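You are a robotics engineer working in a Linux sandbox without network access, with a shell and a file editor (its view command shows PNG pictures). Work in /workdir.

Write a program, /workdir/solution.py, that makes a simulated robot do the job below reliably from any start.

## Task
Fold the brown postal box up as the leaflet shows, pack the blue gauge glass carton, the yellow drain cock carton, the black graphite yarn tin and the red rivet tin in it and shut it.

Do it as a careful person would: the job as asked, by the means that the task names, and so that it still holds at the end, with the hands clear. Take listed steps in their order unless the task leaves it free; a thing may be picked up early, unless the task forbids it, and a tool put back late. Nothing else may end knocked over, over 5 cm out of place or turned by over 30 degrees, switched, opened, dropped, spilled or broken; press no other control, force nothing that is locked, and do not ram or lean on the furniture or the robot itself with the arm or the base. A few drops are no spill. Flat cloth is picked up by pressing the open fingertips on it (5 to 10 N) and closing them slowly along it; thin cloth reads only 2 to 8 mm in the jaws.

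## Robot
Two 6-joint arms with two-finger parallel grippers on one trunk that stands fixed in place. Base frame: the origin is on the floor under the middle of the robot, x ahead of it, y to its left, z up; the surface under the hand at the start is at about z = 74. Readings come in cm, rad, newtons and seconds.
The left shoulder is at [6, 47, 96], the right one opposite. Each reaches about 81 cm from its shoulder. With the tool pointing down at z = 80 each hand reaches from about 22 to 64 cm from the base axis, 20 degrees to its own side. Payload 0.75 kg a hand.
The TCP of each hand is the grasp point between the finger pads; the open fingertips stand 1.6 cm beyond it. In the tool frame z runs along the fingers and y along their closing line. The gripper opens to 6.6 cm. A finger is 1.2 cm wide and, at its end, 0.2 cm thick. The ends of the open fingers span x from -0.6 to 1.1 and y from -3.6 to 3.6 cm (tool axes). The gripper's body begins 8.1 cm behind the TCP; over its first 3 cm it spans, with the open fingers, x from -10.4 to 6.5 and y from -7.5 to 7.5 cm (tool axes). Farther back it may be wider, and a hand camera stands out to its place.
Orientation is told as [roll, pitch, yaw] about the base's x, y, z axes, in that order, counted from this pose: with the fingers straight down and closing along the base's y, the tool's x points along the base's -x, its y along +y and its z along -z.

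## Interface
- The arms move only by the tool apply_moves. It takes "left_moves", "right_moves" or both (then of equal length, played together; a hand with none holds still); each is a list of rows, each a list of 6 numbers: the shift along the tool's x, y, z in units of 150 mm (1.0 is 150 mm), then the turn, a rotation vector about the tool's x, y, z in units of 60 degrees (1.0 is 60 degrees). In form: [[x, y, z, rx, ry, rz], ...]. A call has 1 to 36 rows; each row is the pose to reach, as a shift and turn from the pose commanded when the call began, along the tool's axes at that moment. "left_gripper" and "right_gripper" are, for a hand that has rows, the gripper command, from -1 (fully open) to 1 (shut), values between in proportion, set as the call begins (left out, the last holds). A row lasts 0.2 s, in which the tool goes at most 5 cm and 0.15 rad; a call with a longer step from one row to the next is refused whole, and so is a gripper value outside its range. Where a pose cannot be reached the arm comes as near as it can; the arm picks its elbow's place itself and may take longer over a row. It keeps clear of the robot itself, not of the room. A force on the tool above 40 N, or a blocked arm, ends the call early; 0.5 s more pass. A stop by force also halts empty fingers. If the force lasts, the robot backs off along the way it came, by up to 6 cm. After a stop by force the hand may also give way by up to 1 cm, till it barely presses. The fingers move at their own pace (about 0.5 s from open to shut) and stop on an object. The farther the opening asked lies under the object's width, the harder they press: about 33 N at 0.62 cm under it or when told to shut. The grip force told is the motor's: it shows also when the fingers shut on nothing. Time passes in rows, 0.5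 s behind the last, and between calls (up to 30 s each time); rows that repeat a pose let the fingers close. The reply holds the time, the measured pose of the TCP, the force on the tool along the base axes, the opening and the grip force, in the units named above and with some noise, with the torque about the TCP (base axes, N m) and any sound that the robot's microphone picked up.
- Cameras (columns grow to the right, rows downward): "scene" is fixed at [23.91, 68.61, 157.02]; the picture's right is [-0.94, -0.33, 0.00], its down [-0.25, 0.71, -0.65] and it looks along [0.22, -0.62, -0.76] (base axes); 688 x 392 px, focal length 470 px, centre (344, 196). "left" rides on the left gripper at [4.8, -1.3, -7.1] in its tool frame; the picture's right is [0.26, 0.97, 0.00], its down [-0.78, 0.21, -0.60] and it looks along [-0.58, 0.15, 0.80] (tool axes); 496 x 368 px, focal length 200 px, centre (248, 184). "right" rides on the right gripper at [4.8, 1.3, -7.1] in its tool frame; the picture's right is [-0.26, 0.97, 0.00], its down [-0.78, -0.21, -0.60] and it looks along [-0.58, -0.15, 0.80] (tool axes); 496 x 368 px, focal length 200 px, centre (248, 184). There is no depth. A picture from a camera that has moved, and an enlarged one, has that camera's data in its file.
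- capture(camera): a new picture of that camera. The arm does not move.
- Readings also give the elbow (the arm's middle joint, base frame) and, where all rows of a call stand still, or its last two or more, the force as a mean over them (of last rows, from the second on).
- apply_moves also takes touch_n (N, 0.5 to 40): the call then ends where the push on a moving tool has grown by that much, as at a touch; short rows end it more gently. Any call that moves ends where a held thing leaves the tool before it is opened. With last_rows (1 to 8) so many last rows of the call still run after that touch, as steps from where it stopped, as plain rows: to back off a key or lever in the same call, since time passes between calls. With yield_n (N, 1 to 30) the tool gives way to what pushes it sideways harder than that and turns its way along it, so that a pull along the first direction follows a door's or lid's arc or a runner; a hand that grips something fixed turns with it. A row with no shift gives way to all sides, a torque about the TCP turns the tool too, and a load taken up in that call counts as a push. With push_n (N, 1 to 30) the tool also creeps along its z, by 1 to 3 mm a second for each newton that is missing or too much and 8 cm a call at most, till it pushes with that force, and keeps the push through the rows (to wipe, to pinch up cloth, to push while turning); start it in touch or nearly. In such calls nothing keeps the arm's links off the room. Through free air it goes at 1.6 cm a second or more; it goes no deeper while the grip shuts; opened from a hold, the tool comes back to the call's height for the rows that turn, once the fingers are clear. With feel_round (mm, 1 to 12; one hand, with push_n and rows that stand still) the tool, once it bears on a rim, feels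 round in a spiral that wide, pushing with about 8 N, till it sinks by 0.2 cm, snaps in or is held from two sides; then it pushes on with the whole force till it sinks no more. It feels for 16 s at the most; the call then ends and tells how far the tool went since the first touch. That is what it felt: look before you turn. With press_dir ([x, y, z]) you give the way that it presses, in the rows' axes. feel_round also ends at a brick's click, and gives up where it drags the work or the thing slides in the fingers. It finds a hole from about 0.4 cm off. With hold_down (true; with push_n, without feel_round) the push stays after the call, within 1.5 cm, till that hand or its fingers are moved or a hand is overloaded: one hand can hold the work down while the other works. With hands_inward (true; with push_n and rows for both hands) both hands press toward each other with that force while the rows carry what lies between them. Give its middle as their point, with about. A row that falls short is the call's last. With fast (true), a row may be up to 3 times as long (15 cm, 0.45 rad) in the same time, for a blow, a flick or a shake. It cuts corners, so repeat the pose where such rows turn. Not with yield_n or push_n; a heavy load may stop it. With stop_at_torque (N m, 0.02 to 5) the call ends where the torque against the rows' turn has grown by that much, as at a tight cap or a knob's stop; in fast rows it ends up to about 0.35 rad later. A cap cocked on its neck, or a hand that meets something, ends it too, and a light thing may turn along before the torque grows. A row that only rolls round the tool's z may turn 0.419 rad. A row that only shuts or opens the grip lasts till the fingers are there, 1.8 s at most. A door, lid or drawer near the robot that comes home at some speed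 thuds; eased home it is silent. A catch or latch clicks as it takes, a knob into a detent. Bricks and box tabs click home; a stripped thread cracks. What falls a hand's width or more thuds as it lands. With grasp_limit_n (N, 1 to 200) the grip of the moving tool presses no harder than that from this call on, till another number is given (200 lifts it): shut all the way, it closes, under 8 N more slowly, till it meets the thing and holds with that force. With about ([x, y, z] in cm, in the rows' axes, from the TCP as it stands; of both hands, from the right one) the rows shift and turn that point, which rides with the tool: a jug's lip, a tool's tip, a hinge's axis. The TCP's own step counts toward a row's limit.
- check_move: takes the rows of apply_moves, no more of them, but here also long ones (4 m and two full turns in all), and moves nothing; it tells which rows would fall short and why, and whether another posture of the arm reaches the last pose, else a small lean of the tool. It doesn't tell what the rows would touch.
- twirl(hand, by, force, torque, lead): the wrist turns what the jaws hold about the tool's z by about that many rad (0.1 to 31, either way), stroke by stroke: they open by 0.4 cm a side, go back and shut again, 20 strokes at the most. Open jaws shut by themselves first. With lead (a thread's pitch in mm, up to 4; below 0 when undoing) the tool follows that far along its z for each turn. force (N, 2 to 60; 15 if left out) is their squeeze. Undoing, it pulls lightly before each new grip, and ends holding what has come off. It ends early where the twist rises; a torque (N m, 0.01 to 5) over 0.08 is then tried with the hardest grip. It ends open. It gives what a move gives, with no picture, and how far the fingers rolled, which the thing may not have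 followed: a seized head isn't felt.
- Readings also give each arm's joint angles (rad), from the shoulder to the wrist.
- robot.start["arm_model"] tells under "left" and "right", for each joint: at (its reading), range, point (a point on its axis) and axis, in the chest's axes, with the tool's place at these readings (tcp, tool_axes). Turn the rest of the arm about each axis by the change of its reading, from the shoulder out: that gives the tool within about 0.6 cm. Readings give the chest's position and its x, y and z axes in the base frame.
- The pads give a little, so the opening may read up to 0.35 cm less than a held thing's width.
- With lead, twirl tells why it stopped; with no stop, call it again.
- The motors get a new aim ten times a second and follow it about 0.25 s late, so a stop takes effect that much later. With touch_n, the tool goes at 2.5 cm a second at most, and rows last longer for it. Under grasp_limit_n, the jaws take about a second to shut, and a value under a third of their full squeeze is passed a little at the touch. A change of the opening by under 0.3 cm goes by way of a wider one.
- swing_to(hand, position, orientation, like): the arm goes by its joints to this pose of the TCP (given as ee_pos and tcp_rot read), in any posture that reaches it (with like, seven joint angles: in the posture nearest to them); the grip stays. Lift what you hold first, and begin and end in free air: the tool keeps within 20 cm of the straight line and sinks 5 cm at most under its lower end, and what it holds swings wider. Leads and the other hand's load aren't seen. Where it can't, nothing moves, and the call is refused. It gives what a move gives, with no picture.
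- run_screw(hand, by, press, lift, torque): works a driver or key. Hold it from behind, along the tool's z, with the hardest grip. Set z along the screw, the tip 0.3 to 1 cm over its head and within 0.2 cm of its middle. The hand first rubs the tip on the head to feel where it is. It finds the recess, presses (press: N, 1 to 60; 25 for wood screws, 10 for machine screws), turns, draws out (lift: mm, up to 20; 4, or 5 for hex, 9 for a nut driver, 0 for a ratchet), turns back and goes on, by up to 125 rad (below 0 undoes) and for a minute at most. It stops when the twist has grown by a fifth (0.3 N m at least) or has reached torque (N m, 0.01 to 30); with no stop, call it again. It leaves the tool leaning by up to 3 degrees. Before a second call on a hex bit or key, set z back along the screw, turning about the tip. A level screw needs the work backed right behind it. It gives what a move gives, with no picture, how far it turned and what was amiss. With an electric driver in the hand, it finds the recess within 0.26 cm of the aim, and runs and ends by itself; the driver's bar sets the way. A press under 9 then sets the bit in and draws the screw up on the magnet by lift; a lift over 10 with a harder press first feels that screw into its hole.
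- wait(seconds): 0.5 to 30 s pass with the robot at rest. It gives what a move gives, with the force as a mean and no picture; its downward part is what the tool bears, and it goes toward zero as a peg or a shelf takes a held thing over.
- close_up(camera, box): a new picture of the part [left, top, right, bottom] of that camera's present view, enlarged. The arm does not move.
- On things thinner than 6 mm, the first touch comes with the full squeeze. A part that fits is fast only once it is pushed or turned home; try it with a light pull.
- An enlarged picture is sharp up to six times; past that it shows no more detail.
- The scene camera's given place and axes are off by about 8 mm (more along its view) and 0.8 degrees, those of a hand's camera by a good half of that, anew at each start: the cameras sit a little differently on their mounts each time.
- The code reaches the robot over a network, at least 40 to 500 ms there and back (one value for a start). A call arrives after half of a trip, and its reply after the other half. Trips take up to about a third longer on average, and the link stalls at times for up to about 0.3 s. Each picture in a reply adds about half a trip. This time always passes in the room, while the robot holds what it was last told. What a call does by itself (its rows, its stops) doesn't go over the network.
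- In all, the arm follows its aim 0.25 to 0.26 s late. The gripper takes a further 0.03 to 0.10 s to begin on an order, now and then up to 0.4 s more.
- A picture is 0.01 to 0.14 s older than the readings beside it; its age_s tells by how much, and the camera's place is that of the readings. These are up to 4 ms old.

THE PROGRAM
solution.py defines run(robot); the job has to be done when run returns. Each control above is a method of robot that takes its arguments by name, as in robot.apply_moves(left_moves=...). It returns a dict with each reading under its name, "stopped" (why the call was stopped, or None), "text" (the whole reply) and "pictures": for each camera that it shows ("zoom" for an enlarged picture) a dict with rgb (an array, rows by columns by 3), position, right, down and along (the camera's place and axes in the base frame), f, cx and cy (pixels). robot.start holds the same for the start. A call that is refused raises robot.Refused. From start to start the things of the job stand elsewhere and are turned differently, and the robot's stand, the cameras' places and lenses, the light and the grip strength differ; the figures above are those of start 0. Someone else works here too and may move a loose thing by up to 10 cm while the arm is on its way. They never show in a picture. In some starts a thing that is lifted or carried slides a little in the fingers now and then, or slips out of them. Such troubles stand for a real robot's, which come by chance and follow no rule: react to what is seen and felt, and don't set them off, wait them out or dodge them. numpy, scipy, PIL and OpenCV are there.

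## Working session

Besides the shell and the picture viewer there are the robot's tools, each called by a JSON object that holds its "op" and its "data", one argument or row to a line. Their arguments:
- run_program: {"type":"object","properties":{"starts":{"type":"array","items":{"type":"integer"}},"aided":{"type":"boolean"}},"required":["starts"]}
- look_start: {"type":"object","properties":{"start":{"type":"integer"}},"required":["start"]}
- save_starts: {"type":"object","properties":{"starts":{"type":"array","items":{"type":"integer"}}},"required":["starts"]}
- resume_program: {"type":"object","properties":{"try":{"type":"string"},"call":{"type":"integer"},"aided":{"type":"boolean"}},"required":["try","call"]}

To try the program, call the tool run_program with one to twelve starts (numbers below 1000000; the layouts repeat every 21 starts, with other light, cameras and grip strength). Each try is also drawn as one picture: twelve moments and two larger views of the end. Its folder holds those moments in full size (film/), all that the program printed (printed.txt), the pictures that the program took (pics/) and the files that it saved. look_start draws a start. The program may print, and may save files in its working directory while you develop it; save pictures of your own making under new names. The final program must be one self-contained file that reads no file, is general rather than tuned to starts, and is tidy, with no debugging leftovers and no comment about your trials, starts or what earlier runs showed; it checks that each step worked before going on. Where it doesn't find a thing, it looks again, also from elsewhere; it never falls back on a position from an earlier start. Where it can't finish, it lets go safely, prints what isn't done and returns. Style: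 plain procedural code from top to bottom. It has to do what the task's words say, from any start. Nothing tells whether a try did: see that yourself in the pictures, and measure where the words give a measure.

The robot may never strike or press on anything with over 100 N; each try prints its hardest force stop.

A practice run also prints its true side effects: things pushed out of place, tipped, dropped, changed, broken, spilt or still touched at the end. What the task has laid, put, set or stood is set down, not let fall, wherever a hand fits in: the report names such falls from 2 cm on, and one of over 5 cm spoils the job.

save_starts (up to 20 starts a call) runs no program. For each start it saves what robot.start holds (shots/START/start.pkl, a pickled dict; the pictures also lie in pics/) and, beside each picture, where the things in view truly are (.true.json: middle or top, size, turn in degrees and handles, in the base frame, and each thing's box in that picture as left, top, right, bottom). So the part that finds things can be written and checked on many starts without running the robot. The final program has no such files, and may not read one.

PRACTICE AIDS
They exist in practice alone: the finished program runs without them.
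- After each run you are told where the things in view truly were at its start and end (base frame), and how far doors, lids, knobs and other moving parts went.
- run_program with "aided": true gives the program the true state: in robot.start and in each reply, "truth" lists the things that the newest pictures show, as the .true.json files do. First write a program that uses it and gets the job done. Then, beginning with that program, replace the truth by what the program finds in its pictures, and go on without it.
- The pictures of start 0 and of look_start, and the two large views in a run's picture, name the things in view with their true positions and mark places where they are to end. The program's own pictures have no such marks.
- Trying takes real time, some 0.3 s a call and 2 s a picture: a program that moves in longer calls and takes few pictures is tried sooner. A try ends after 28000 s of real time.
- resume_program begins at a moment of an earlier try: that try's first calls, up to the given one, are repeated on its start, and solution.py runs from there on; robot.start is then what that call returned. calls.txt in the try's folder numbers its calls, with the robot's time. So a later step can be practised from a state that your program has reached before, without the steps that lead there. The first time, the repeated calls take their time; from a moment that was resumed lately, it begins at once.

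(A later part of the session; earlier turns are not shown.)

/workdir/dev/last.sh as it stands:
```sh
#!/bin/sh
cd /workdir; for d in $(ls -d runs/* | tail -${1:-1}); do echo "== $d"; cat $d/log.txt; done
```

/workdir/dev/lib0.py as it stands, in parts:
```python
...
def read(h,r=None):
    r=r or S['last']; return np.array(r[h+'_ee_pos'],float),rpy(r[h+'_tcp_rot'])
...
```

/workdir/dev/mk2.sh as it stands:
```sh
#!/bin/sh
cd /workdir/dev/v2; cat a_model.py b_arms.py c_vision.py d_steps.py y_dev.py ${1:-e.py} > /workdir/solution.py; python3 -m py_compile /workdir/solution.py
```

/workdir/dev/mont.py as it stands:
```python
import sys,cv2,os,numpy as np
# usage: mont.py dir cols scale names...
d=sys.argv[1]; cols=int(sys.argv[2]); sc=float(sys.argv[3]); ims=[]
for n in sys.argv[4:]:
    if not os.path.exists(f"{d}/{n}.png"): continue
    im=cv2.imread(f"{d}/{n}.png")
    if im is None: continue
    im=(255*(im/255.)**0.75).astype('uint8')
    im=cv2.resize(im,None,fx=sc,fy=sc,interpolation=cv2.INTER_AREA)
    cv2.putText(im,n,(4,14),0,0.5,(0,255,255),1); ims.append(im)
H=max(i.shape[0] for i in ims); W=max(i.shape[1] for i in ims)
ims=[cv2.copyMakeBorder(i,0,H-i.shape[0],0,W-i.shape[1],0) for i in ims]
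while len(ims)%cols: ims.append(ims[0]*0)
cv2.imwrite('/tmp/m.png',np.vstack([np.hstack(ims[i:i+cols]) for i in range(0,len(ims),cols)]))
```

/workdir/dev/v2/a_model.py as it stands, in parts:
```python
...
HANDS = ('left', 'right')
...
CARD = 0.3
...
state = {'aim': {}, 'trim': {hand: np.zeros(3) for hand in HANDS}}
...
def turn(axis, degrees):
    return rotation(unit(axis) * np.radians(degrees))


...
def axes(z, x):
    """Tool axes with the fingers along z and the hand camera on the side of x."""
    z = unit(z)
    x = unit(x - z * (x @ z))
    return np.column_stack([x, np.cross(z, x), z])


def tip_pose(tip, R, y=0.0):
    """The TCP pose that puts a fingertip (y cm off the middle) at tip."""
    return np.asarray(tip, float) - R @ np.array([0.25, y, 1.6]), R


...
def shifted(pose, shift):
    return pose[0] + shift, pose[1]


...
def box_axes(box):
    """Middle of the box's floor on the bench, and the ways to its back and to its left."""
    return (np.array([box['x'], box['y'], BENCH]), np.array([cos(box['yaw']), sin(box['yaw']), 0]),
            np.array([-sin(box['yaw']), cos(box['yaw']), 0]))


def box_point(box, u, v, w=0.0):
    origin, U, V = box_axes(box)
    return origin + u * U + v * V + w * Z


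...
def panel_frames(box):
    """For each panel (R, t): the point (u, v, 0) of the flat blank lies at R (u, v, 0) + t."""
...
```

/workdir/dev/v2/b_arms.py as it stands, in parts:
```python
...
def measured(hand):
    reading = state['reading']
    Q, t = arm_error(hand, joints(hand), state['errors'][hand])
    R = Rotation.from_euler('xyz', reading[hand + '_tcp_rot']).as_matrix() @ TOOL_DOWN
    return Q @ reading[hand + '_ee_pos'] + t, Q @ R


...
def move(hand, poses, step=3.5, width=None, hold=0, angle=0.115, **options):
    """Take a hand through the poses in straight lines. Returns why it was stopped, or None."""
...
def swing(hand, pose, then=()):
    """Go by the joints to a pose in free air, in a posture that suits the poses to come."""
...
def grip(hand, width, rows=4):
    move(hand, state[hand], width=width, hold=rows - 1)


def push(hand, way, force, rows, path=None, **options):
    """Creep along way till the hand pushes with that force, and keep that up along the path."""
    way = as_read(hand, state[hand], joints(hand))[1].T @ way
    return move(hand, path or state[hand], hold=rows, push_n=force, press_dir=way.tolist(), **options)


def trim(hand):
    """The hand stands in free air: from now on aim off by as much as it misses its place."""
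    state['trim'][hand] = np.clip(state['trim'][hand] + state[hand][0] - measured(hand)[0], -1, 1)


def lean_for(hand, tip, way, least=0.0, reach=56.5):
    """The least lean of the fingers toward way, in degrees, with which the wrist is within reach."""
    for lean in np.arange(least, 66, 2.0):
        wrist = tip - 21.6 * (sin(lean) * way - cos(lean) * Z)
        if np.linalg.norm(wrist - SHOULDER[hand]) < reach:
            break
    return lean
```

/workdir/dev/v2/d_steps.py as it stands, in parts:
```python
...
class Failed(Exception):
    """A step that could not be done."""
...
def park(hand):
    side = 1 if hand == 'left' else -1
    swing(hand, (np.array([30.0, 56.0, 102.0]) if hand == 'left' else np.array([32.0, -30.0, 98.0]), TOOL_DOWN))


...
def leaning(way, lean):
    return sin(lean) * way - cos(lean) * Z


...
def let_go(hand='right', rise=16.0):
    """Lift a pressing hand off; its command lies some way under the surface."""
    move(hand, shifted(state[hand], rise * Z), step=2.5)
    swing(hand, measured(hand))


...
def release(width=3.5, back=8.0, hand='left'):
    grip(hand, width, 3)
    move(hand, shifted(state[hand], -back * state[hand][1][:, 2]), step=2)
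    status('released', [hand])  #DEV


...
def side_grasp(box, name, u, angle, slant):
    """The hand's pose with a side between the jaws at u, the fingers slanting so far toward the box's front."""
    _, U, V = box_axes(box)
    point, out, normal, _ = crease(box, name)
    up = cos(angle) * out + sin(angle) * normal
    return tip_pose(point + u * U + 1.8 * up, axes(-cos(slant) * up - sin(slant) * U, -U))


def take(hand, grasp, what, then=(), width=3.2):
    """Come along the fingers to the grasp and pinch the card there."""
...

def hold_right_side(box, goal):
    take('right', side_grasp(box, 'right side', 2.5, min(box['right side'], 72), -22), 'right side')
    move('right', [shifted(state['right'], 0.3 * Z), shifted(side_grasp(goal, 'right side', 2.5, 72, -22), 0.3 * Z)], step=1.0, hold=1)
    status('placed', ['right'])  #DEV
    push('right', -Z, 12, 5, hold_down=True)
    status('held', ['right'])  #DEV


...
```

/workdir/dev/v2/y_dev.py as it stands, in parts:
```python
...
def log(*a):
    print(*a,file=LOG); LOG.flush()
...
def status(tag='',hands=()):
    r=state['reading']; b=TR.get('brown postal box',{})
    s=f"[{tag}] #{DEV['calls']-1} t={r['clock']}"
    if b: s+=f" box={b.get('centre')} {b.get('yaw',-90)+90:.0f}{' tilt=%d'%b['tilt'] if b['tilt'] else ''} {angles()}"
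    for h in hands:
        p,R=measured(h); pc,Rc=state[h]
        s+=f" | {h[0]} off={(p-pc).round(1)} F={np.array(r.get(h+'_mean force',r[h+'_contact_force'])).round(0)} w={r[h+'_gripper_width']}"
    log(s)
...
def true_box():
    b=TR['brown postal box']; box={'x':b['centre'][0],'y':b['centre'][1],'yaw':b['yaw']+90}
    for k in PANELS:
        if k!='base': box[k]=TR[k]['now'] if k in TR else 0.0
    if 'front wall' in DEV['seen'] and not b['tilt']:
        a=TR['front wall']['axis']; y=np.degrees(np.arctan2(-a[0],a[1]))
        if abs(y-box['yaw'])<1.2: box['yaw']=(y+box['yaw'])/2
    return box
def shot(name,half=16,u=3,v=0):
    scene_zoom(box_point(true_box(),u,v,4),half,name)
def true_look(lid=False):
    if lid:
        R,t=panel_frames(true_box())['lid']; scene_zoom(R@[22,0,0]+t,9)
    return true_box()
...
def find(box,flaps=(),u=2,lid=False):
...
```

```bash
cd /workdir; sh dev/last.sh | cut -c1-230; python3 dev/mont.py $(ls -d runs/*|tail -1) 3 0.6 tipped bent over down squeezed c
```

```text
== runs/051_start10
resumed 294.2 294.2
[carried] #151 t=296.9 box=[40.5, 18.9, 74.2] -1 ls=68 rs=82 lfe=78 rfe=79 rbe=77 fw=18 | l off=[-0.   0.2 -0.2] F=[-6. 10.  3.] w=0.16
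[released] #153 t=300.1 box=[40.5, 18.9, 74.2] -1 ls=68 rs=74 lfe=78 rfe=78 rbe=77 fw=18 | l off=[ 0.1  0.2 -0.4] F=[ 0. -1. -6.] w=2.46
   seen 40.6 18.9 -1.3 ls=68 rs=74 lfe=78 rfe=78 lbe=79 rbe=77 fw=18 74 | true 40.5 18.9 -0.8 ls=68 rs=74 lfe=78 rfe=78 lbe=79 rbe=77 fw=18
[around] #158 t=308.3 box=[40.5, 18.9, 74.2] -1 rs=74 rfe=78 lbe=79 rbe=77 fw=18 | r off=[-0.1  0.2 -0.1] F=[-11. -19.   3.] w=3.18
[placed] #160 t=311.5 box=[42.0, 18.5, 74.4] 0 tilt=1 rs=71 rfe=78 lbe=79 rbe=77 fw=18 | r off=[ 0.  0. -0.] F=[-12. -19.   2.] w=0.19
[held] #161 t=313.5 box=[42.3, 19.0, 74.1] 0 rs=71 rfe=78 lbe=79 rbe=77 fw=18 | r off=[ 0.3  0.4 -0.5] F=[-10. -15.  10.] w=0.19
(array([23.29, 13.52, 77.36]), array([[-0.  , -1.  , -0.04],
       [-0.96,  0.01, -0.27],
       [ 0.27,  0.04, -0.96]]))
[up] #164 t=322.1 box=[42.6, 19.2, 74.4] 0 tilt=1 rs=71 lfe=78 rfe=78 rbe=77 fw=51 wt=10 iw=9 | l off=[-0.3  0.  -0.2] F=[-3.  2. -6.] w=0.02 | r off=[ 0.7  0.7 -0.5] F=[ -8. -12.  14.] w=0.19
[open] #165 t=323.9 box=[42.9, 19.0, 74.2] 0 rs=70 lfe=80 rfe=81 rbe=77 fw=68 wt=11 iw=9 | l off=[-0.  -0.  -0.3] F=[ 5. -7. -3.] w=5.74 | r off=[ 1.   0.4 -0.5] F=[ -6. -12.  14.] w=0.19
[bent] #166 t=327.2 box=[43.0, 19.1, 74.1] 0 rs=70 lfe=120 rfe=130 rbe=77 fw=100 wt=15 iw=10 | l off=[-0.3 -0.5  0. ] F=[-9.  6.  6.] w=5.75 | r off=[ 1.   0.5 -0.5] F=[ 1.  2. 13.] w=0.19
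[over] #168 t=329.7 box=[43.0, 19.1, 74.1] 0 rs=69 lfe=146 rfe=148 rbe=77 fw=105 wt=51 iw=12 | l off=[ 0.6 -0.5  0.8] F=[ 0. -1. 15.] w=5.83 | r off=[ 1.   0.5 -0.5] F=[-0. -1. 13.] w=0.19
  !! short left [ 0.82 -0.58  1.67] 3deg goal [35.85 14.14 79.09] #170
[down 4.2] #170 t=331.5 box=[43.0, 19.1, 74.1] 0 rs=70 lfe=149 rfe=149 rbe=77 fw=105 wt=53 iw=12 | l off=[ 0.8 -0.6  1.7] F=[-14.  15.  27.] w=5.02 | r off=[ 1.1  0.5 -0.5] F=[ 3.  2. 12.] w=0.19
  !! short left [ 1.45 -0.58  2.2 ] 4deg goal [35.76 14.14 78.85] #171
[down 3.6] #171 t=332.6 box=[43.0, 19.1, 74.1] 0 ls=70 rs=70 lfe=150 rfe=149 rbe=77 fw=104 wt=54 iw=12 | l off=[ 1.4 -0.6  2.2] F=[-10.  11.  29.] w=4.03 | r off=[ 1.1  0.5 -0.5] F=[ 3.  0. 14.] w=0.19
  !! STOP left #173 stopped in row 3 (left hand): the force on the tool passed its limit at 42 N (the readings are from 
  text ['stops so far: 2, the hardest at 42 N', 'stopped in row 3 (left hand): the force on the tool passed its limit at 42 N (the readings are from after the stop); the commanded pose is now the measured one']
  !! STOP left #174 stopped in row 5 (left hand): the force on the tool passed its limit at 40 N (the readings are from 
  text ['stops so far: 3, the hardest at 42 N', 'stopped in row 5 (left hand): the force on the tool passed its limit at 40 N (the readings are from after the stop); the commanded pose is now the measured one']
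[squeezed] #174 t=335.8 box=[43.4, 18.9, 74.1] 0 ls=70 rs=70 lfe=137 rfe=136 rbe=77 fw=101 wt=55 iw=8 | l off=[0. 0. 0.] F=[-2. 10. 37.] w=0.01 | r off=[ 1.4  0.3 -0.5] F=[ 7. 11. -1.] w=0.19
  text ['stops so far: 3, the hardest at 42 N']
[released] #177 t=339.2 box=[43.7, 18.9, 74.2] -1 rs=70 lfe=87 rfe=88 rbe=76 fw=59 wt=30 iw=2 | l off=[ 0.5 -0.   0.3] F=[10. -9. -3.] w=3.51
   seen 43.6 19.1 -0.9 ls=70 rs=70 lfe=87 rfe=88 lbe=79 rbe=76 fw=59 wt=30 iw=2 73 | true 43.7 18.9 -0.8 ls=70 rs=70 lfe=87 rfe=88 lbe=79 rbe=76 fw=59 wt=30 iw=2
[end] #181 t=342.3 box=[43.7, 18.9, 74.2] -1 rs=70 rfe=88 lbe=79 rbe=76 fw=59 wt=30 iw=2
```

View /tmp/m.png

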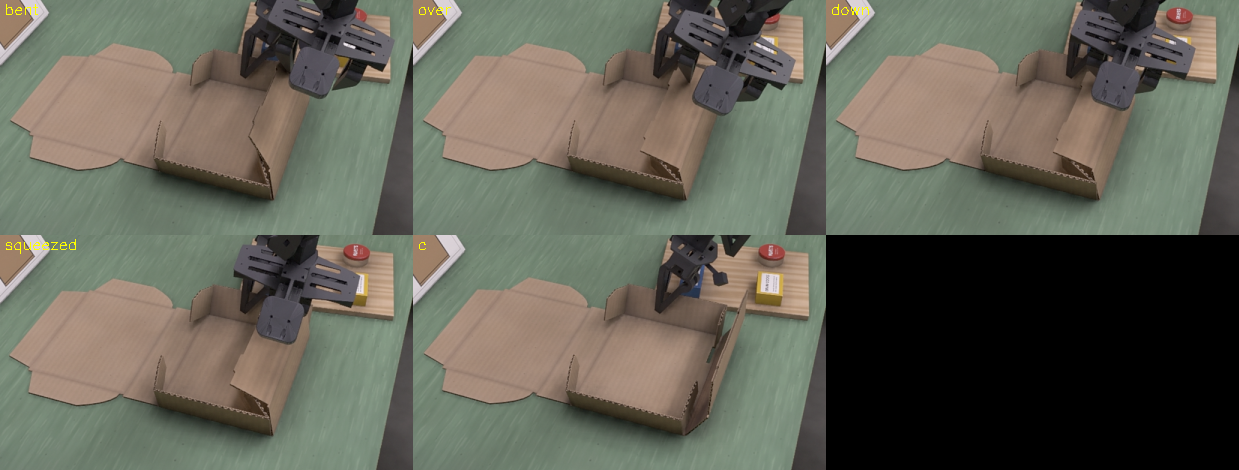

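```bash
cd /workdir/dev/v2; rm /tmp/m.png; python3 - <<'E'
s=open('d_steps.py').read()
i=s.index('def hold_right_side')
s=s[:i]+'''def hold_left_side(box, goal):
    grasp = side_grasp(goal, 'left side', 1, 92, 0)
    take('left', side_grasp(box, 'left side', 1, box['left side'], 0), 'left side', [grasp])
    move('left', [shifted(state['left'], 0.3 * Z), shifted(grasp, 0.3 * Z)], step=1.0, angle=0.07, hold=1)
    status('placed', ['left'])  #DEV
    push('left', -Z, 16, 5, hold_down=True)
    status('held', ['left'])  #DEV


def go(hand, poses, **options):
    stopped = move(hand, poses, **options)
    if stopped:
        raise Failed(f'the {hand} hand was stopped: {stopped}')


def roll_front_wall(box):
    """The left hand holds the box; a finger of the right pushes the front wall up and rolls the inner
    wall over the ears; then the jaws squeeze both walls till the tabs drop into their slots."""
    _, U, V = box_axes(box)
    aside = lean_for('right', box_point(box, -7.3, -4.8, 2.3), V, least=15, reach=55)
    log('aside', aside)  #DEV

    def on_inner_wall(angles, far):
        R, t = panel_frames({**box, **dict(zip(('front wall', 'wall top', 'inner wall'), angles))})['inner wall']
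        return R @ [-13.14 - far, -4.8, -CARD / 2] + t

    def pusher(tip, lean, width=0.0):
        R = turn(V, -lean) @ axes(leaning(V, aside), -V)
        return tip_pose(tip - 0.4 * R[:, 0], R, np.sign(R[:, 1] @ U) * (width / 2 + 0.2))

    def at(u, w):
        return box_point(box, u, -4.8, w)

    swing('right', pusher(at(-18.7, 9), -2), [pusher(at(-4, 4), 14)])
    go('right', pusher(at(-18.7, 1.8), -2), step=1.5, width=0, hold=1)
    trim('right')
    go('right', [pusher(at(u, w), 0) for u, w in ((-17.7, 1.9), (-17.0, 2.9), (-16.0, 4.4))], step=0.6, hold=1)
    status('first', HANDS)  #DEV
    trim('right')
    go('right', [pusher(at(u, w), 0) for u, w in ((-15.0, 5.9), (-12.7, 7.6))], step=0.6, hold=1)
    status('up', HANDS)  #DEV
    trim('right')
    go('right', pusher(at(-9.7, 8.5), 4, 5.8), width=5.8, step=0.3, hold=2)
    status('open', HANDS)  #DEV
    trim('right')
    go('right', [pusher(on_inner_wall(angles, 3.6), 10, 5.8) for angles in ((88, 15, 10), (90, 30, 20))], step=0.6, hold=1)
    status('bent', HANDS)  #DEV
    shot('bent')  #DEV
    go('right', [pusher(on_inner_wall(angles, 3.5), 14, 5.8) for angles in ((90, 44, 34), (90, 54, 42))], step=0.6, hold=1)
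    status('over', HANDS)  #DEV
    shot('over')  #DEV
    for u, w, lean, width in ((-3.6, 4.0, 12, 4.9), (-4.3, 3.4, 6, 3.9), (-4.7, 2.3, 0, 3.0), (-5.6, 2.0, 0, 2.1)):
        go('right', pusher(at(u, w), lean, width), width=width, step=0.6, hold=1)
        status(f'down {w}', HANDS)  #DEV
        if w == 3.4: shot('down')  #DEV
    go('right', pusher(at(-7.1, 2.0), 0), width=0, hold=4)
    status('squeezed', HANDS)  #DEV
    shot('squeezed')  #DEV
'''
open('d_steps.py','w').write(s)
s=open('b_arms.py').read()
s=s.replace("measured(hand)[0], -1, 1)","measured(hand)[0], -2.5, 2.5)")
open('b_arms.py','w').write(s)
s=open('y_dev.py').read()
s=s.replace("off={(p-pc).round(1)}","off={(p-pc).round(1)}{'' if not state['trim'][h].any() else ' trim=%s'%state['trim'][h].round(1)}")
open('y_dev.py','w').write(s)
E
cat > e.py <<'E'
RESUME='/workdir/runs/048_start10'
def body():
    box=true_box()
    release(2.5,7)
    box=true_look()
    goal={**box,'x':42.5,'y':18.6,'yaw':0}
    hold_left_side(box,goal)
    box=true_look()
    roll_front_wall(box)
    release(3.5, 9,'right')
    park('right')
    grip('left',3); let_go('left',9)
    box=find(true_box(),())
    shot('c'); status('end')
E
sh ../mk2.sh
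```

```text
(no output)
```

{"op": "resume_program", "data": {
  "try": "runs/048_start10",
  "call": 148,
  "aided": true
}}

```text
start 10: the program crashed; ended at 313 s after 9 calls; force stops 0; side effects: post box left side is still touched; picture: runs/052_start10/film.png
truly, at the start (base frame, cm): brown postal box middle [42.6, 28.2, 74.1], turned -63.0 degrees; blue gauge glass carton middle [43.2, -1.3, 76.0], turned -82.0 degrees; brown postal box inside top [42.8, 28.2, 74.3], turned -63.0 degrees; yellow drain cock carton middle [31.6, -2.5, 76.0], turned -82.0 degrees; black graphite yarn tin middle [44.5, -10.4, 75.9], turned -82.0 degrees; red rivet tin middle [32.9, -11.6, 75.9], turned -82.0 degrees; order board middle [37.6, -5.9, 74.5], turned -82.0 degrees; brown postal box front wall middle [33.6, 23.6, 74.1], turned to -0.0 degrees (shut 90.0, open 0.0); brown postal box wall top middle [31.2, 22.3, 74.1], turned to -0.0 degrees (shut 90.0, open 0.0); brown postal box inner wall middle [28.8, 21.1, 74.1], turned to -0.0 degrees (shut 90.0, open 0.0); brown postal box right front ear middle [39.2, 12.3, 74.1], turned to -0.0 degrees (shut 90.0, open 0.0); brown postal box right side middle [48.3, 17.0, 74.1], turned to 0.0 degrees (shut 90.0, open 0.0); brown postal box left front ear middle [27.8, 34.7, 74.1], turned to -0.0 degrees (shut 90.0, open 0.0); brown postal box left side middle [36.9, 39.4, 74.1], turned to 0.0 degrees (shut 90.0, open 0.0); brown postal box back wall middle [51.6, 32.7, 74.1], turned to -0.0 degrees (shut 90.0, open 0.0); brown postal box right back ear middle [57.2, 21.5, 74.1], turned to 0.0 degrees (shut 90.0, open 0.0)
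truly, at the end (base frame, cm): brown postal box middle [42.7, 18.4, 74.1], turned -90.0 degrees; blue gauge glass carton middle [43.2, -1.3, 76.0], turned -82.0 degrees; brown postal box inside top [42.8, 18.4, 74.3], turned -90.0 degrees; yellow drain cock carton middle [31.6, -2.5, 76.0], turned -82.0 degrees; black graphite yarn tin middle [44.5, -10.4, 75.9], turned -82.0 degrees; red rivet tin middle [32.9, -11.6, 75.9], turned -82.0 degrees; brown postal box left side middle [42.7, 28.6, 76.6], turned to 90.3 degrees (shut 90.0, open 0.0); brown postal box left back ear middle [50.5, 25.9, 76.5], turned to 78.9 degrees (shut 90.0, open 0.0); brown postal box inner wall middle [27.3, 18.4, 75.6], turned to 1.3 degrees (shut 90.0, open 0.0); brown postal box wall top middle [29.9, 18.4, 75.1], turned to 1.2 degrees (shut 90.0, open 0.0); brown postal box left front ear middle [34.8, 25.7, 76.5], turned to 78.4 degrees (shut 90.0, open 0.0); brown postal box front wall middle [32.6, 18.4, 74.6], turned to 10.0 degrees (shut 90.0, open 0.0); brown postal box right front ear middle [34.7, 10.3, 77.3], turned to 78.1 degrees (shut 90.0, open 0.0); brown postal box back wall middle [52.7, 18.4, 74.1], turned to 0.1 degrees (shut 90.0, open 0.0); brown postal box left lid wing middle [62.6, 29.9, 74.2], turned to 0.2 degrees (shut 90.0, open 0.0); brown postal box right back ear middle [50.6, 10.1, 77.2], turned to 76.5 degrees (shut 90.0, open 0.0)
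truly, parts that move: brown postal box front wall turns from 90 (shut) to 0 (open) degrees: -0 at the start, -0 to 17.7 on the way, 10 at the end; brown postal box wall top turns from 90 (shut) to 0 (open) degrees: -0 at the start, -0 to 1.3 on the way, 1.2 at the end; brown postal box inner wall turns from 90 (shut) to 0 (open) degrees: -0 at the start, -0 to 1.4 on the way, 1.3 at the end; brown postal box right front ear turns from 90 (shut) to 0 (open) degrees: -0 at the start, -0 to 93.3 on the way, 78.1 at the end; brown postal box right side turns from 90 (shut) to 0 (open) degrees: 0 at the start, 0 to 86.8 on the way, 72.9 at the end; brown postal box left front ear turns from 90 (shut) to 0 (open) degrees: -0 at the start, -0 to 78.4 on the way, 78.4 at the end; brown postal box left side turns from 90 (shut) to 0 (open) degrees: 0 at the start, 0 to 90.3 on the way, 90.3 at the end; brown postal box back wall turns from 90 (shut) to 0 (open) degrees: -0 at the start, -0.4 to 0.1 on the way, 0.1 at the end
Traceback (most recent call last):
  File "solution.py", line 964, in run
    try: body()
         ~~~~^^
  File "solution.py", line 983, in body
    roll_front_wall(box)
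    ~~~~~~~~~~~~~~~^^^^^
  File "solution.py", line 864, in roll_front_wall
    go('right', pusher(at(-18.7, 1.8), -2), step=1.5, width=0, hold=1)
    ~~^^^^^^^^^^^^^^^^^^^^^^^^^^^^^^^^^^^^^^^^^^^^^^^^^^^^^^^^^^^^^^^^
  File "solution.py", line 842, in go
    raise Failed(f'the {hand} hand was stopped: {stopped}')
<run_path>.Failed: the right hand was stopped: out of reach
```

```bash
cd /workdir; sh dev/last.sh | cut -c1-250; python3 dev/mont.py $(ls -d runs/*|tail -1) 3 0.6 tipped bent over down squeezed c
```

```text
== runs/052_start10
resumed 294.2 294.2
[released] #152 t=297.3 box=[43.9, 27.8, 74.2] 5 ls=68 rs=73 lfe=78 rfe=78 lbe=79 rbe=77 fw=17 | l off=[-0.   0.1 -0.3] F=[ 0.  0. -6.] w=2.44
[around] #154 t=301.7 box=[43.9, 27.8, 74.2] 5 ls=68 lfe=78 rfe=78 lbe=79 rbe=77 fw=17 | l off=[ 0.   0.1 -0.1] F=[-0.  0.  4.] w=3.2
[placed] #156 t=306.9 box=[42.4, 18.6, 74.4] 0 tilt=1 ls=90 lfe=78 rfe=78 lbe=79 rbe=77 fw=13 | l off=[-0.1  0.   0.1] F=[-10.   4.   3.] w=0.18
[held] #157 t=308.9 box=[42.6, 18.4, 74.1] 0 ls=90 lfe=78 rfe=78 lbe=79 rbe=76 fw=10 | l off=[ 0.2 -0.2 -0.5] F=[-10.   5.  17.] w=0.18
aside 43.0
  !! short right [-0.2   0.15  1.57] 1deg goal [23.76 12.98 77.42] #159
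  text ["right hand out of reach, approached as far as the arm can: row 5 (row 5: the arm would meet the robot's body; short by 1.5 cm and 0.0 rad)", 'stops so far: 1, the hardest at 40 N']Traceback (most recent call last):
  File "/workdir/dev/mont.py", line 11, in <module>
    H=max(i.shape[0] for i in ims); W=max(i.shape[1] for i in ims)
ValueError: max() iterable argument is empty
```

View /tmp/m.png

```text
The path /tmp/m.png does not exist. Please provide a valid path.
```

```bash
cd /workdir; ls; ls dev dev/v2; wc -l dev/v2/*; cat dev/mk2.sh; cat dev/last.sh; cat dev/mont.py; cat dev/v2/a_model.py
```

```text
__pycache__
dev
pics
runs
shots
solution.py
start0
dev:
cal
e1.py
e2.py
e3.py
last.sh
lib0.py
mk.sh
mk1.sh
mk2.sh
mont.py
rect.py
v1
v2

dev/v2:
a_model.py
b_arms.py
c_vision.py
d_steps.py
e.py
e_fr.py
e_k.py
off.py
y_dev.py
  147 dev/v2/a_model.py
  178 dev/v2/b_arms.py
  228 dev/v2/c_vision.py
  334 dev/v2/d_steps.py
   14 dev/v2/e.py
   21 dev/v2/e_fr.py
   20 dev/v2/e_k.py
   15 dev/v2/off.py
   87 dev/v2/y_dev.py
 1044 total
#!/bin/sh
cd /workdir/dev/v2; cat a_model.py b_arms.py c_vision.py d_steps.py y_dev.py ${1:-e.py} > /workdir/solution.py; python3 -m py_compile /workdir/solution.py
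#!/bin/sh
cd /workdir; for d in $(ls -d runs/* | tail -${1:-1}); do echo "== $d"; cat $d/log.txt; done
import sys,cv2,os,numpy as np
# usage: mont.py dir cols scale names...
d=sys.argv[1]; cols=int(sys.argv[2]); sc=float(sys.argv[3]); ims=[]
for n in sys.argv[4:]:
    if not os.path.exists(f"{d}/{n}.png"): continue
    im=cv2.imread(f"{d}/{n}.png")
    if im is None: continue
    im=(255*(im/255.)**0.75).astype('uint8')
    im=cv2.resize(im,None,fx=sc,fy=sc,interpolation=cv2.INTER_AREA)
    cv2.putText(im,n,(4,14),0,0.5,(0,255,255),1); ims.append(im)
H=max(i.shape[0] for i in ims); W=max(i.shape[1] for i in ims)
ims=[cv2.copyMakeBorder(i,0,H-i.shape[0],0,W-i.shape[1],0) for i in ims]
while len(ims)%cols: ims.append(ims[0]*0)
cv2.imwrite('/tmp/m.png',np.vstack([np.hstack(ims[i:i+cols]) for i in range(0,len(ims),cols)]))
import cv2
import numpy as np
from scipy.spatial.transform import Rotation

HANDS = ('left', 'right')
SHOULDER = {'left': np.array([6.0, 47.0, 96.0]), 'right': np.array([6.0, -47.0, 96.0])}
X, Y, Z = np.eye(3)
TOOL_DOWN = np.diag([-1.0, 1.0, -1.0])
BENCH = 74.0
CARD = 0.3


def mirrored(points):
    return [(u, -v) for u, v in points]


def both_halves(points):
    return points + mirrored(points)[::-1]


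# The blank, flat, in cm: u runs from the front wall to the lid and v to the left.
# name: (parent, point on the crease, way from the crease to the free edge, outline)
SIDE = [(-7.4, 10.16), (-7.4, 14.95), (7.35, 14.95), (7.35, 10.16)]
FRONT_EAR = [(-7.33, 14.79), (-11.35, 14.79), (-13.3, 13.85), (-13.3, 10.47), (-7.33, 10.47)]
BACK_EAR = [(7.33, 14.74), (10.85, 14.74), (12.85, 13.72), (12.85, 10.45), (7.33, 10.45)]
WING = [(13.1, 9.72), (13.25, 10.43), (13.75, 11.23), (14.65, 12.05), (16.0, 12.88), (17.5, 13.61),
        (24.5, 13.61), (26.0, 9.72)]
INNER_WALL = [(-13.14, 9.9), (-17.8, 9.64), (-17.8, 7.35), (-18.3, 7.1), (-18.3, 4.25), (-17.8, 4.0)]
PANELS = {
    'base': (None, (0, 0), (1, 0), both_halves([(-7.66, 10.16), (7.66, 10.16)])),
    'left side': ('base', (0, 10.16), (0, 1), SIDE),
    'right side': ('base', (0, -10.16), (0, -1), mirrored(SIDE)),
    'left front ear': ('left side', (-7.33, 12.6), (-1, 0), FRONT_EAR),
    'right front ear': ('right side', (-7.33, -12.6), (-1, 0), mirrored(FRONT_EAR)),
    'left back ear': ('left side', (7.33, 12.6), (1, 0), BACK_EAR),
    'right back ear': ('right side', (7.33, -12.6), (1, 0), mirrored(BACK_EAR)),
    'front wall': ('base', (-7.66, 0), (-1, 0), both_halves([(-7.66, 10.25), (-12.47, 10.3)])),
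    'wall top': ('front wall', (-12.47, 0), (-1, 0), both_halves([(-12.47, 9.9), (-13.14, 9.9)])),
    'inner wall': ('wall top', (-13.14, 0), (-1, 0), both_halves(INNER_WALL)),
    'back wall': ('base', (7.66, 0), (1, 0), both_halves([(7.66, 10.14), (12.47, 10.12)])),
    'lid': ('back wall', (12.47, 0), (1, 0), both_halves([(12.47, 9.72), (26.72, 9.72)])),
    'left lid wing': ('lid', (20.5, 9.72), (0, 1), WING),
    'right lid wing': ('lid', (20.5, -9.72), (0, -1), mirrored(WING)),
    'tuck flap': ('lid', (26.72, 0), (1, 0), both_halves([(26.72, 9.15), (30.63, 7.97)])),
}

# How far off the readings may be: a camera's shift (cm) and turn (rad), an arm's shift and joint offsets.
HAND_SPREAD = np.array([0.4, 0.4, 0.6] + [0.008] * 3 + [0.6] * 3 + [0.008, 0.012, 0.001, 0.012, 0.05, 0.05, 0.05])
ERROR_SPREAD = {'left': HAND_SPREAD, 'right': HAND_SPREAD, 'scene': np.array([0.8, 0.8, 1.3] + [0.014] * 3)}

# How far a joint trails its command (rad), and per cm of lever: the friction under load, and the sag.
FRICTION = np.array([2, 0, 0, 0, 3, 3, 3]) * 1e-3
LOAD_FRICTION = np.array([0, 0.25, 0, 0.25, 0, 0, 0]) * 1e-3
SAG = np.array([0, 0.34, 0, 0.25, 0, 0, 0]) * 1e-3

state = {'aim': {}, 'trim': {hand: np.zeros(3) for hand in HANDS}}


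# ---------------------------------------------------------------- geometry

def unit(v):
    v = np.asarray(v, float)
    return v / np.linalg.norm(v)


def rotation(vector):
    return cv2.Rodrigues(np.asarray(vector, float))[0]


def turn(axis, degrees):
    return rotation(unit(axis) * np.radians(degrees))


def rotation_vector(R):
    return Rotation.from_matrix(R).as_rotvec()


def sin(degrees):
    return np.sin(np.radians(degrees))


def cos(degrees):
    return np.cos(np.radians(degrees))


def axes(z, x):
    """Tool axes with the fingers along z and the hand camera on the side of x."""
    z = unit(z)
    x = unit(x - z * (x @ z))
    return np.column_stack([x, np.cross(z, x), z])


def tip_pose(tip, R, y=0.0):
    """The TCP pose that puts a fingertip (y cm off the middle) at tip."""
    return np.asarray(tip, float) - R @ np.array([0.25, y, 1.6]), R


def swung(pose, point, axis, degrees):
    Q = turn(axis, degrees)
    return point + Q @ (pose[0] - point), Q @ pose[1]


def shifted(pose, shift):
    return pose[0] + shift, pose[1]


def steps(start, end, size):
    return np.linspace(start, end, int(np.ceil(abs(end - start) / size)) + 1)[1:]


def box_axes(box):
    """Middle of the box's floor on the bench, and the ways to its back and to its left."""
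    return (np.array([box['x'], box['y'], BENCH]), np.array([cos(box['yaw']), sin(box['yaw']), 0]),
            np.array([-sin(box['yaw']), cos(box['yaw']), 0]))


def box_point(box, u, v, w=0.0):
    origin, U, V = box_axes(box)
    return origin + u * U + v * V + w * Z


def moved(box, shift, yaw=0.0):
    return {**box, 'x': box['x'] + shift[0], 'y': box['y'] + shift[1], 'yaw': box['yaw'] + yaw}


def panel_frames(box):
    """For each panel (R, t): the point (u, v, 0) of the flat blank lies at R (u, v, 0) + t."""
    frames = {}
    for name, (parent, point, way, _) in PANELS.items():
        if parent is None:
            frames[name] = turn(Z, box['yaw']), box_point(box, 0, 0, CARD / 2)
        else:
            R, t = frames[parent]
            point = np.array([*point, 0.0])
            Q = rotation(np.radians(box[name]) * np.array([way[1], -way[0], 0]))
            frames[name] = R @ Q, t + R @ (point - Q @ point)
    return frames


def crease(box, name):
    """A flap's crease: its middle, the way to the free edge when unfolded, the parent's inner normal
    and the axis about which the flap folds."""
    parent, point, way, _ = PANELS[name]
    R, t = panel_frames(box)[parent]
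    out, normal = R @ np.array([*way, 0.0]), R[:, 2]
    return R @ np.array([*point, 0.0]) + t, out, normal, np.cross(out, normal)
```

```bash
cd /workdir; cat dev/v2/b_arms.py
```

```text
# ---------------------------------------------------------------- the arms
# Poses are (position, axes) as they truly are. The readings are off by the errors in state['errors'],
# which calibrate() measures: for each camera its shift and turn, and for a hand also its arm's shift
# and the offsets of its joints.

def chain(hand, angles):
    """The TCP's pose at these joint angles, and each joint's place and axis."""
    model = state['arms'][hand]
    R, t, points, ways = np.eye(3), state['chest'], [], []
    for point, axis, at, angle in zip(model['point'], model['axis'], model['at'], angles):
        points.append(R @ point + t)
        ways.append(R @ axis)
        Q = rotation(axis * (angle - at))
        R, t = R @ Q, t + R @ (point - Q @ point)
    return R @ model['tcp'] + t, R @ model['tool_axes'].T, np.array(points), np.array(ways)


def arm_error(hand, angles, errors):
    """(Q, t): what is read at p lies truly at Q p + t."""
    p0, R0 = chain(hand, angles)[:2]
    p1, R1 = chain(hand, angles + errors[9:])[:2]
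    Q = R1 @ R0.T
    return Q, p1 + errors[6:9] - Q @ p0


def joints_for(hand, pose, angles):
    """The joint readings that come nearest to a pose, starting from angles, and whether they reach it."""
    errors, (low, high) = state['errors'][hand], state['arms'][hand]['range'].T
    for _ in range(50):
        p, R, points, ways = chain(hand, angles + errors[9:])
        miss = np.r_[(pose[0] - p - errors[6:9]) / 20, rotation_vector(pose[1] @ R.T)]
        if np.linalg.norm(miss) < 2e-3:
            return angles, True
        J = np.hstack([np.cross(ways, p - points) / 20, ways]).T
        change = J.T @ np.linalg.solve(J @ J.T + 1e-3 * np.eye(6), miss)
        angles = np.clip(angles + change * min(1, 0.3 / np.abs(change).max()), low * 0.98, high * 0.98)
    return angles, False


def along(poses, step, angle):
    """The poses, with as many between them as keep each step and turn this small."""
    path = poses[:1]
    for p1, R1 in poses[1:]:
        p0, R0 = path[-1]
        w = rotation_vector(R0.T @ R1)
        n = max(1, int(np.ceil(max(np.linalg.norm(p1 - p0) / step, np.linalg.norm(w) / angle) - 1e-6)))
        path += [(p0 + (p1 - p0) * i / n, R0 @ rotation(w * i / n)) for i in range(1, n + 1)]
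    return path


def posture_for(hand, poses):
    """The joint readings at the first pose from which the arm follows the rest best, and whether it can."""
    way = poses[0][0] - SHOULDER[hand]
    waist = np.arctan2(way[1], way[0]) * state['arms'][hand]['axis'][0, 2]
    choices = []
    for forearm, roll in ((0, 0), (0, -2), (0, 2), (1.5, -2), (1.5, 1), (-1.5, 2), (-1.5, -1)):
        first = angles = joints_for(hand, poses[0], np.array([waist, 0.4, 0, 1.7, forearm, 1.0, roll]))[0]
        misses = 0
        for pose in along(poses, 6, 0.4):
            angles, reached = joints_for(hand, pose, angles)
            misses += not reached
        choices.append((misses, abs(first[4]), list(first)))
        if misses == 0 and abs(first[4]) < 1.6:
            break
    misses, _, first = min(choices)
    return np.array(first), misses == 0


def as_read(hand, pose, angles):
    Q, t = arm_error(hand, angles, state['errors'][hand])
    return Q.T @ (pose[0] - t), Q.T @ pose[1]


def joints(hand):
    return np.array(state['reading'][hand + '_joint angles'])


def measured(hand):
    reading = state['reading']
    Q, t = arm_error(hand, joints(hand), state['errors'][hand])
    R = Rotation.from_euler('xyz', reading[hand + '_tcp_rot']).as_matrix() @ TOOL_DOWN
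    return Q @ reading[hand + '_ee_pos'] + t, Q @ R


def fingertip(hand, y=0.0):
    p, R = measured(hand)
    return p + R @ [0.25, y, 1.6]


def opening(hand):
    return state['reading'][hand + '_gripper_width']


def note(reply):
    state['reading'] = reply
    dev_note(reply)  #DEV
    return reply['stopped'] or ('out of reach' if 'out of reach' in reply['text'] else None)


def command_for(hand, pose, angles, drift):
    """The command that brings the soft joints to this pose: it leads each joint by its friction, the way it
    has been moving (drift, -1 to 1), and lifts shoulder and elbow by their sag."""
    p0, R0, points, ways = chain(hand, angles)
    lever = np.cross(ways, p0 - points)[:, 2]
    p1, R1 = chain(hand, angles + (FRICTION + LOAD_FRICTION * np.abs(lever)) * drift + SAG * lever)[:2]
    p, R = as_read(hand, pose, angles)
    return p + p1 - p0 + state['trim'][hand], R1 @ R0.T @ R


def take_up(hand):
    """After a stop the hand is commanded to where it stands."""
    pose = measured(hand)
    state['aim'][hand] = {'command': as_read(hand, pose, joints(hand)), 'drift': np.zeros(7)}
    state[hand] = pose


def move(hand, poses, step=3.5, width=None, hold=0, angle=0.115, **options):
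    """Take a hand through the poses in straight lines. Returns why it was stopped, or None."""
    path = along([state[hand]] + ([poses] if isinstance(poses, tuple) else poses), step, angle)
    path = path[1:] + path[-1:] * hold
    aims, drift, angles = [], state['aim'][hand]['drift'], joints_for(hand, state[hand], joints(hand))[0]
    for pose in path:
        last, (angles, reached) = angles, joints_for(hand, pose, angles)
        drift = np.clip(drift + np.clip((angles - last) * 100, -1, 1), -1, 1)
        aims.append({'command': command_for(hand, pose, angles, drift), 'drift': drift})
        dev_row(hand, pose, angles, reached)  #DEV
    if width is not None:
        options[hand + '_gripper'] = float(np.clip(1 - width / 3.3, -1, 1))
    for first in range(0, len(path), 36):
        (p0, R0), part = state['aim'][hand]['command'], aims[first:first + 36]
        options[hand + '_moves'] = [np.r_[R0.T @ (p - p0) / 15, rotation_vector(R0.T @ R) * 3 / np.pi].tolist()
                                    for p, R in (aim['command'] for aim in part)]
        stopped = note(state['robot'].apply_moves(**options))
        state[hand], state['aim'][hand] = path[first + len(part) - 1], part[-1]
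        if stopped:
            take_up(hand)
        dev_moved(hand, path[first + len(part) - 1], options)  #DEV
        if stopped:
            return stopped
    return None


def swing(hand, pose, then=()):
    """Go by the joints to a pose in free air, in a posture that suits the poses to come."""
    angles, fine = posture_for(hand, [pose, *then])
    if not fine: log('  !! no posture', hand, pose[0])  #DEV
    drift, state['trim'][hand] = np.clip((angles - joints(hand)) * 50, -1, 1), np.zeros(3)
    p, R = command_for(hand, pose, angles, drift)
    orientation = Rotation.from_matrix(R @ TOOL_DOWN).as_euler('xyz')
    note(state['robot'].swing_to(hand=hand, position=p.tolist(), orientation=orientation.tolist(), like=angles.tolist()))
    state[hand], state['aim'][hand] = pose, {'command': (p, R), 'drift': drift}
    dev_moved(hand, pose, {})  #DEV


def grip(hand, width, rows=4):
    move(hand, state[hand], width=width, hold=rows - 1)


def push(hand, way, force, rows, path=None, **options):
    """Creep along way till the hand pushes with that force, and keep that up along the path."""
    way = as_read(hand, state[hand], joints(hand))[1].T @ way
    return move(hand, path or state[hand], hold=rows, push_n=force, press_dir=way.tolist(), **options)


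def trim(hand):
    """The hand stands in free air: from now on aim off by as much as it misses its place."""
    state['trim'][hand] = np.clip(state['trim'][hand] + state[hand][0] - measured(hand)[0], -2.5, 2.5)


def lean_for(hand, tip, way, least=0.0, reach=56.5):
    """The least lean of the fingers toward way, in degrees, with which the wrist is within reach."""
    for lean in np.arange(least, 66, 2.0):
        wrist = tip - 21.6 * (sin(lean) * way - cos(lean) * Z)
        if np.linalg.norm(wrist - SHOULDER[hand]) < reach:
            break
    return lean
```

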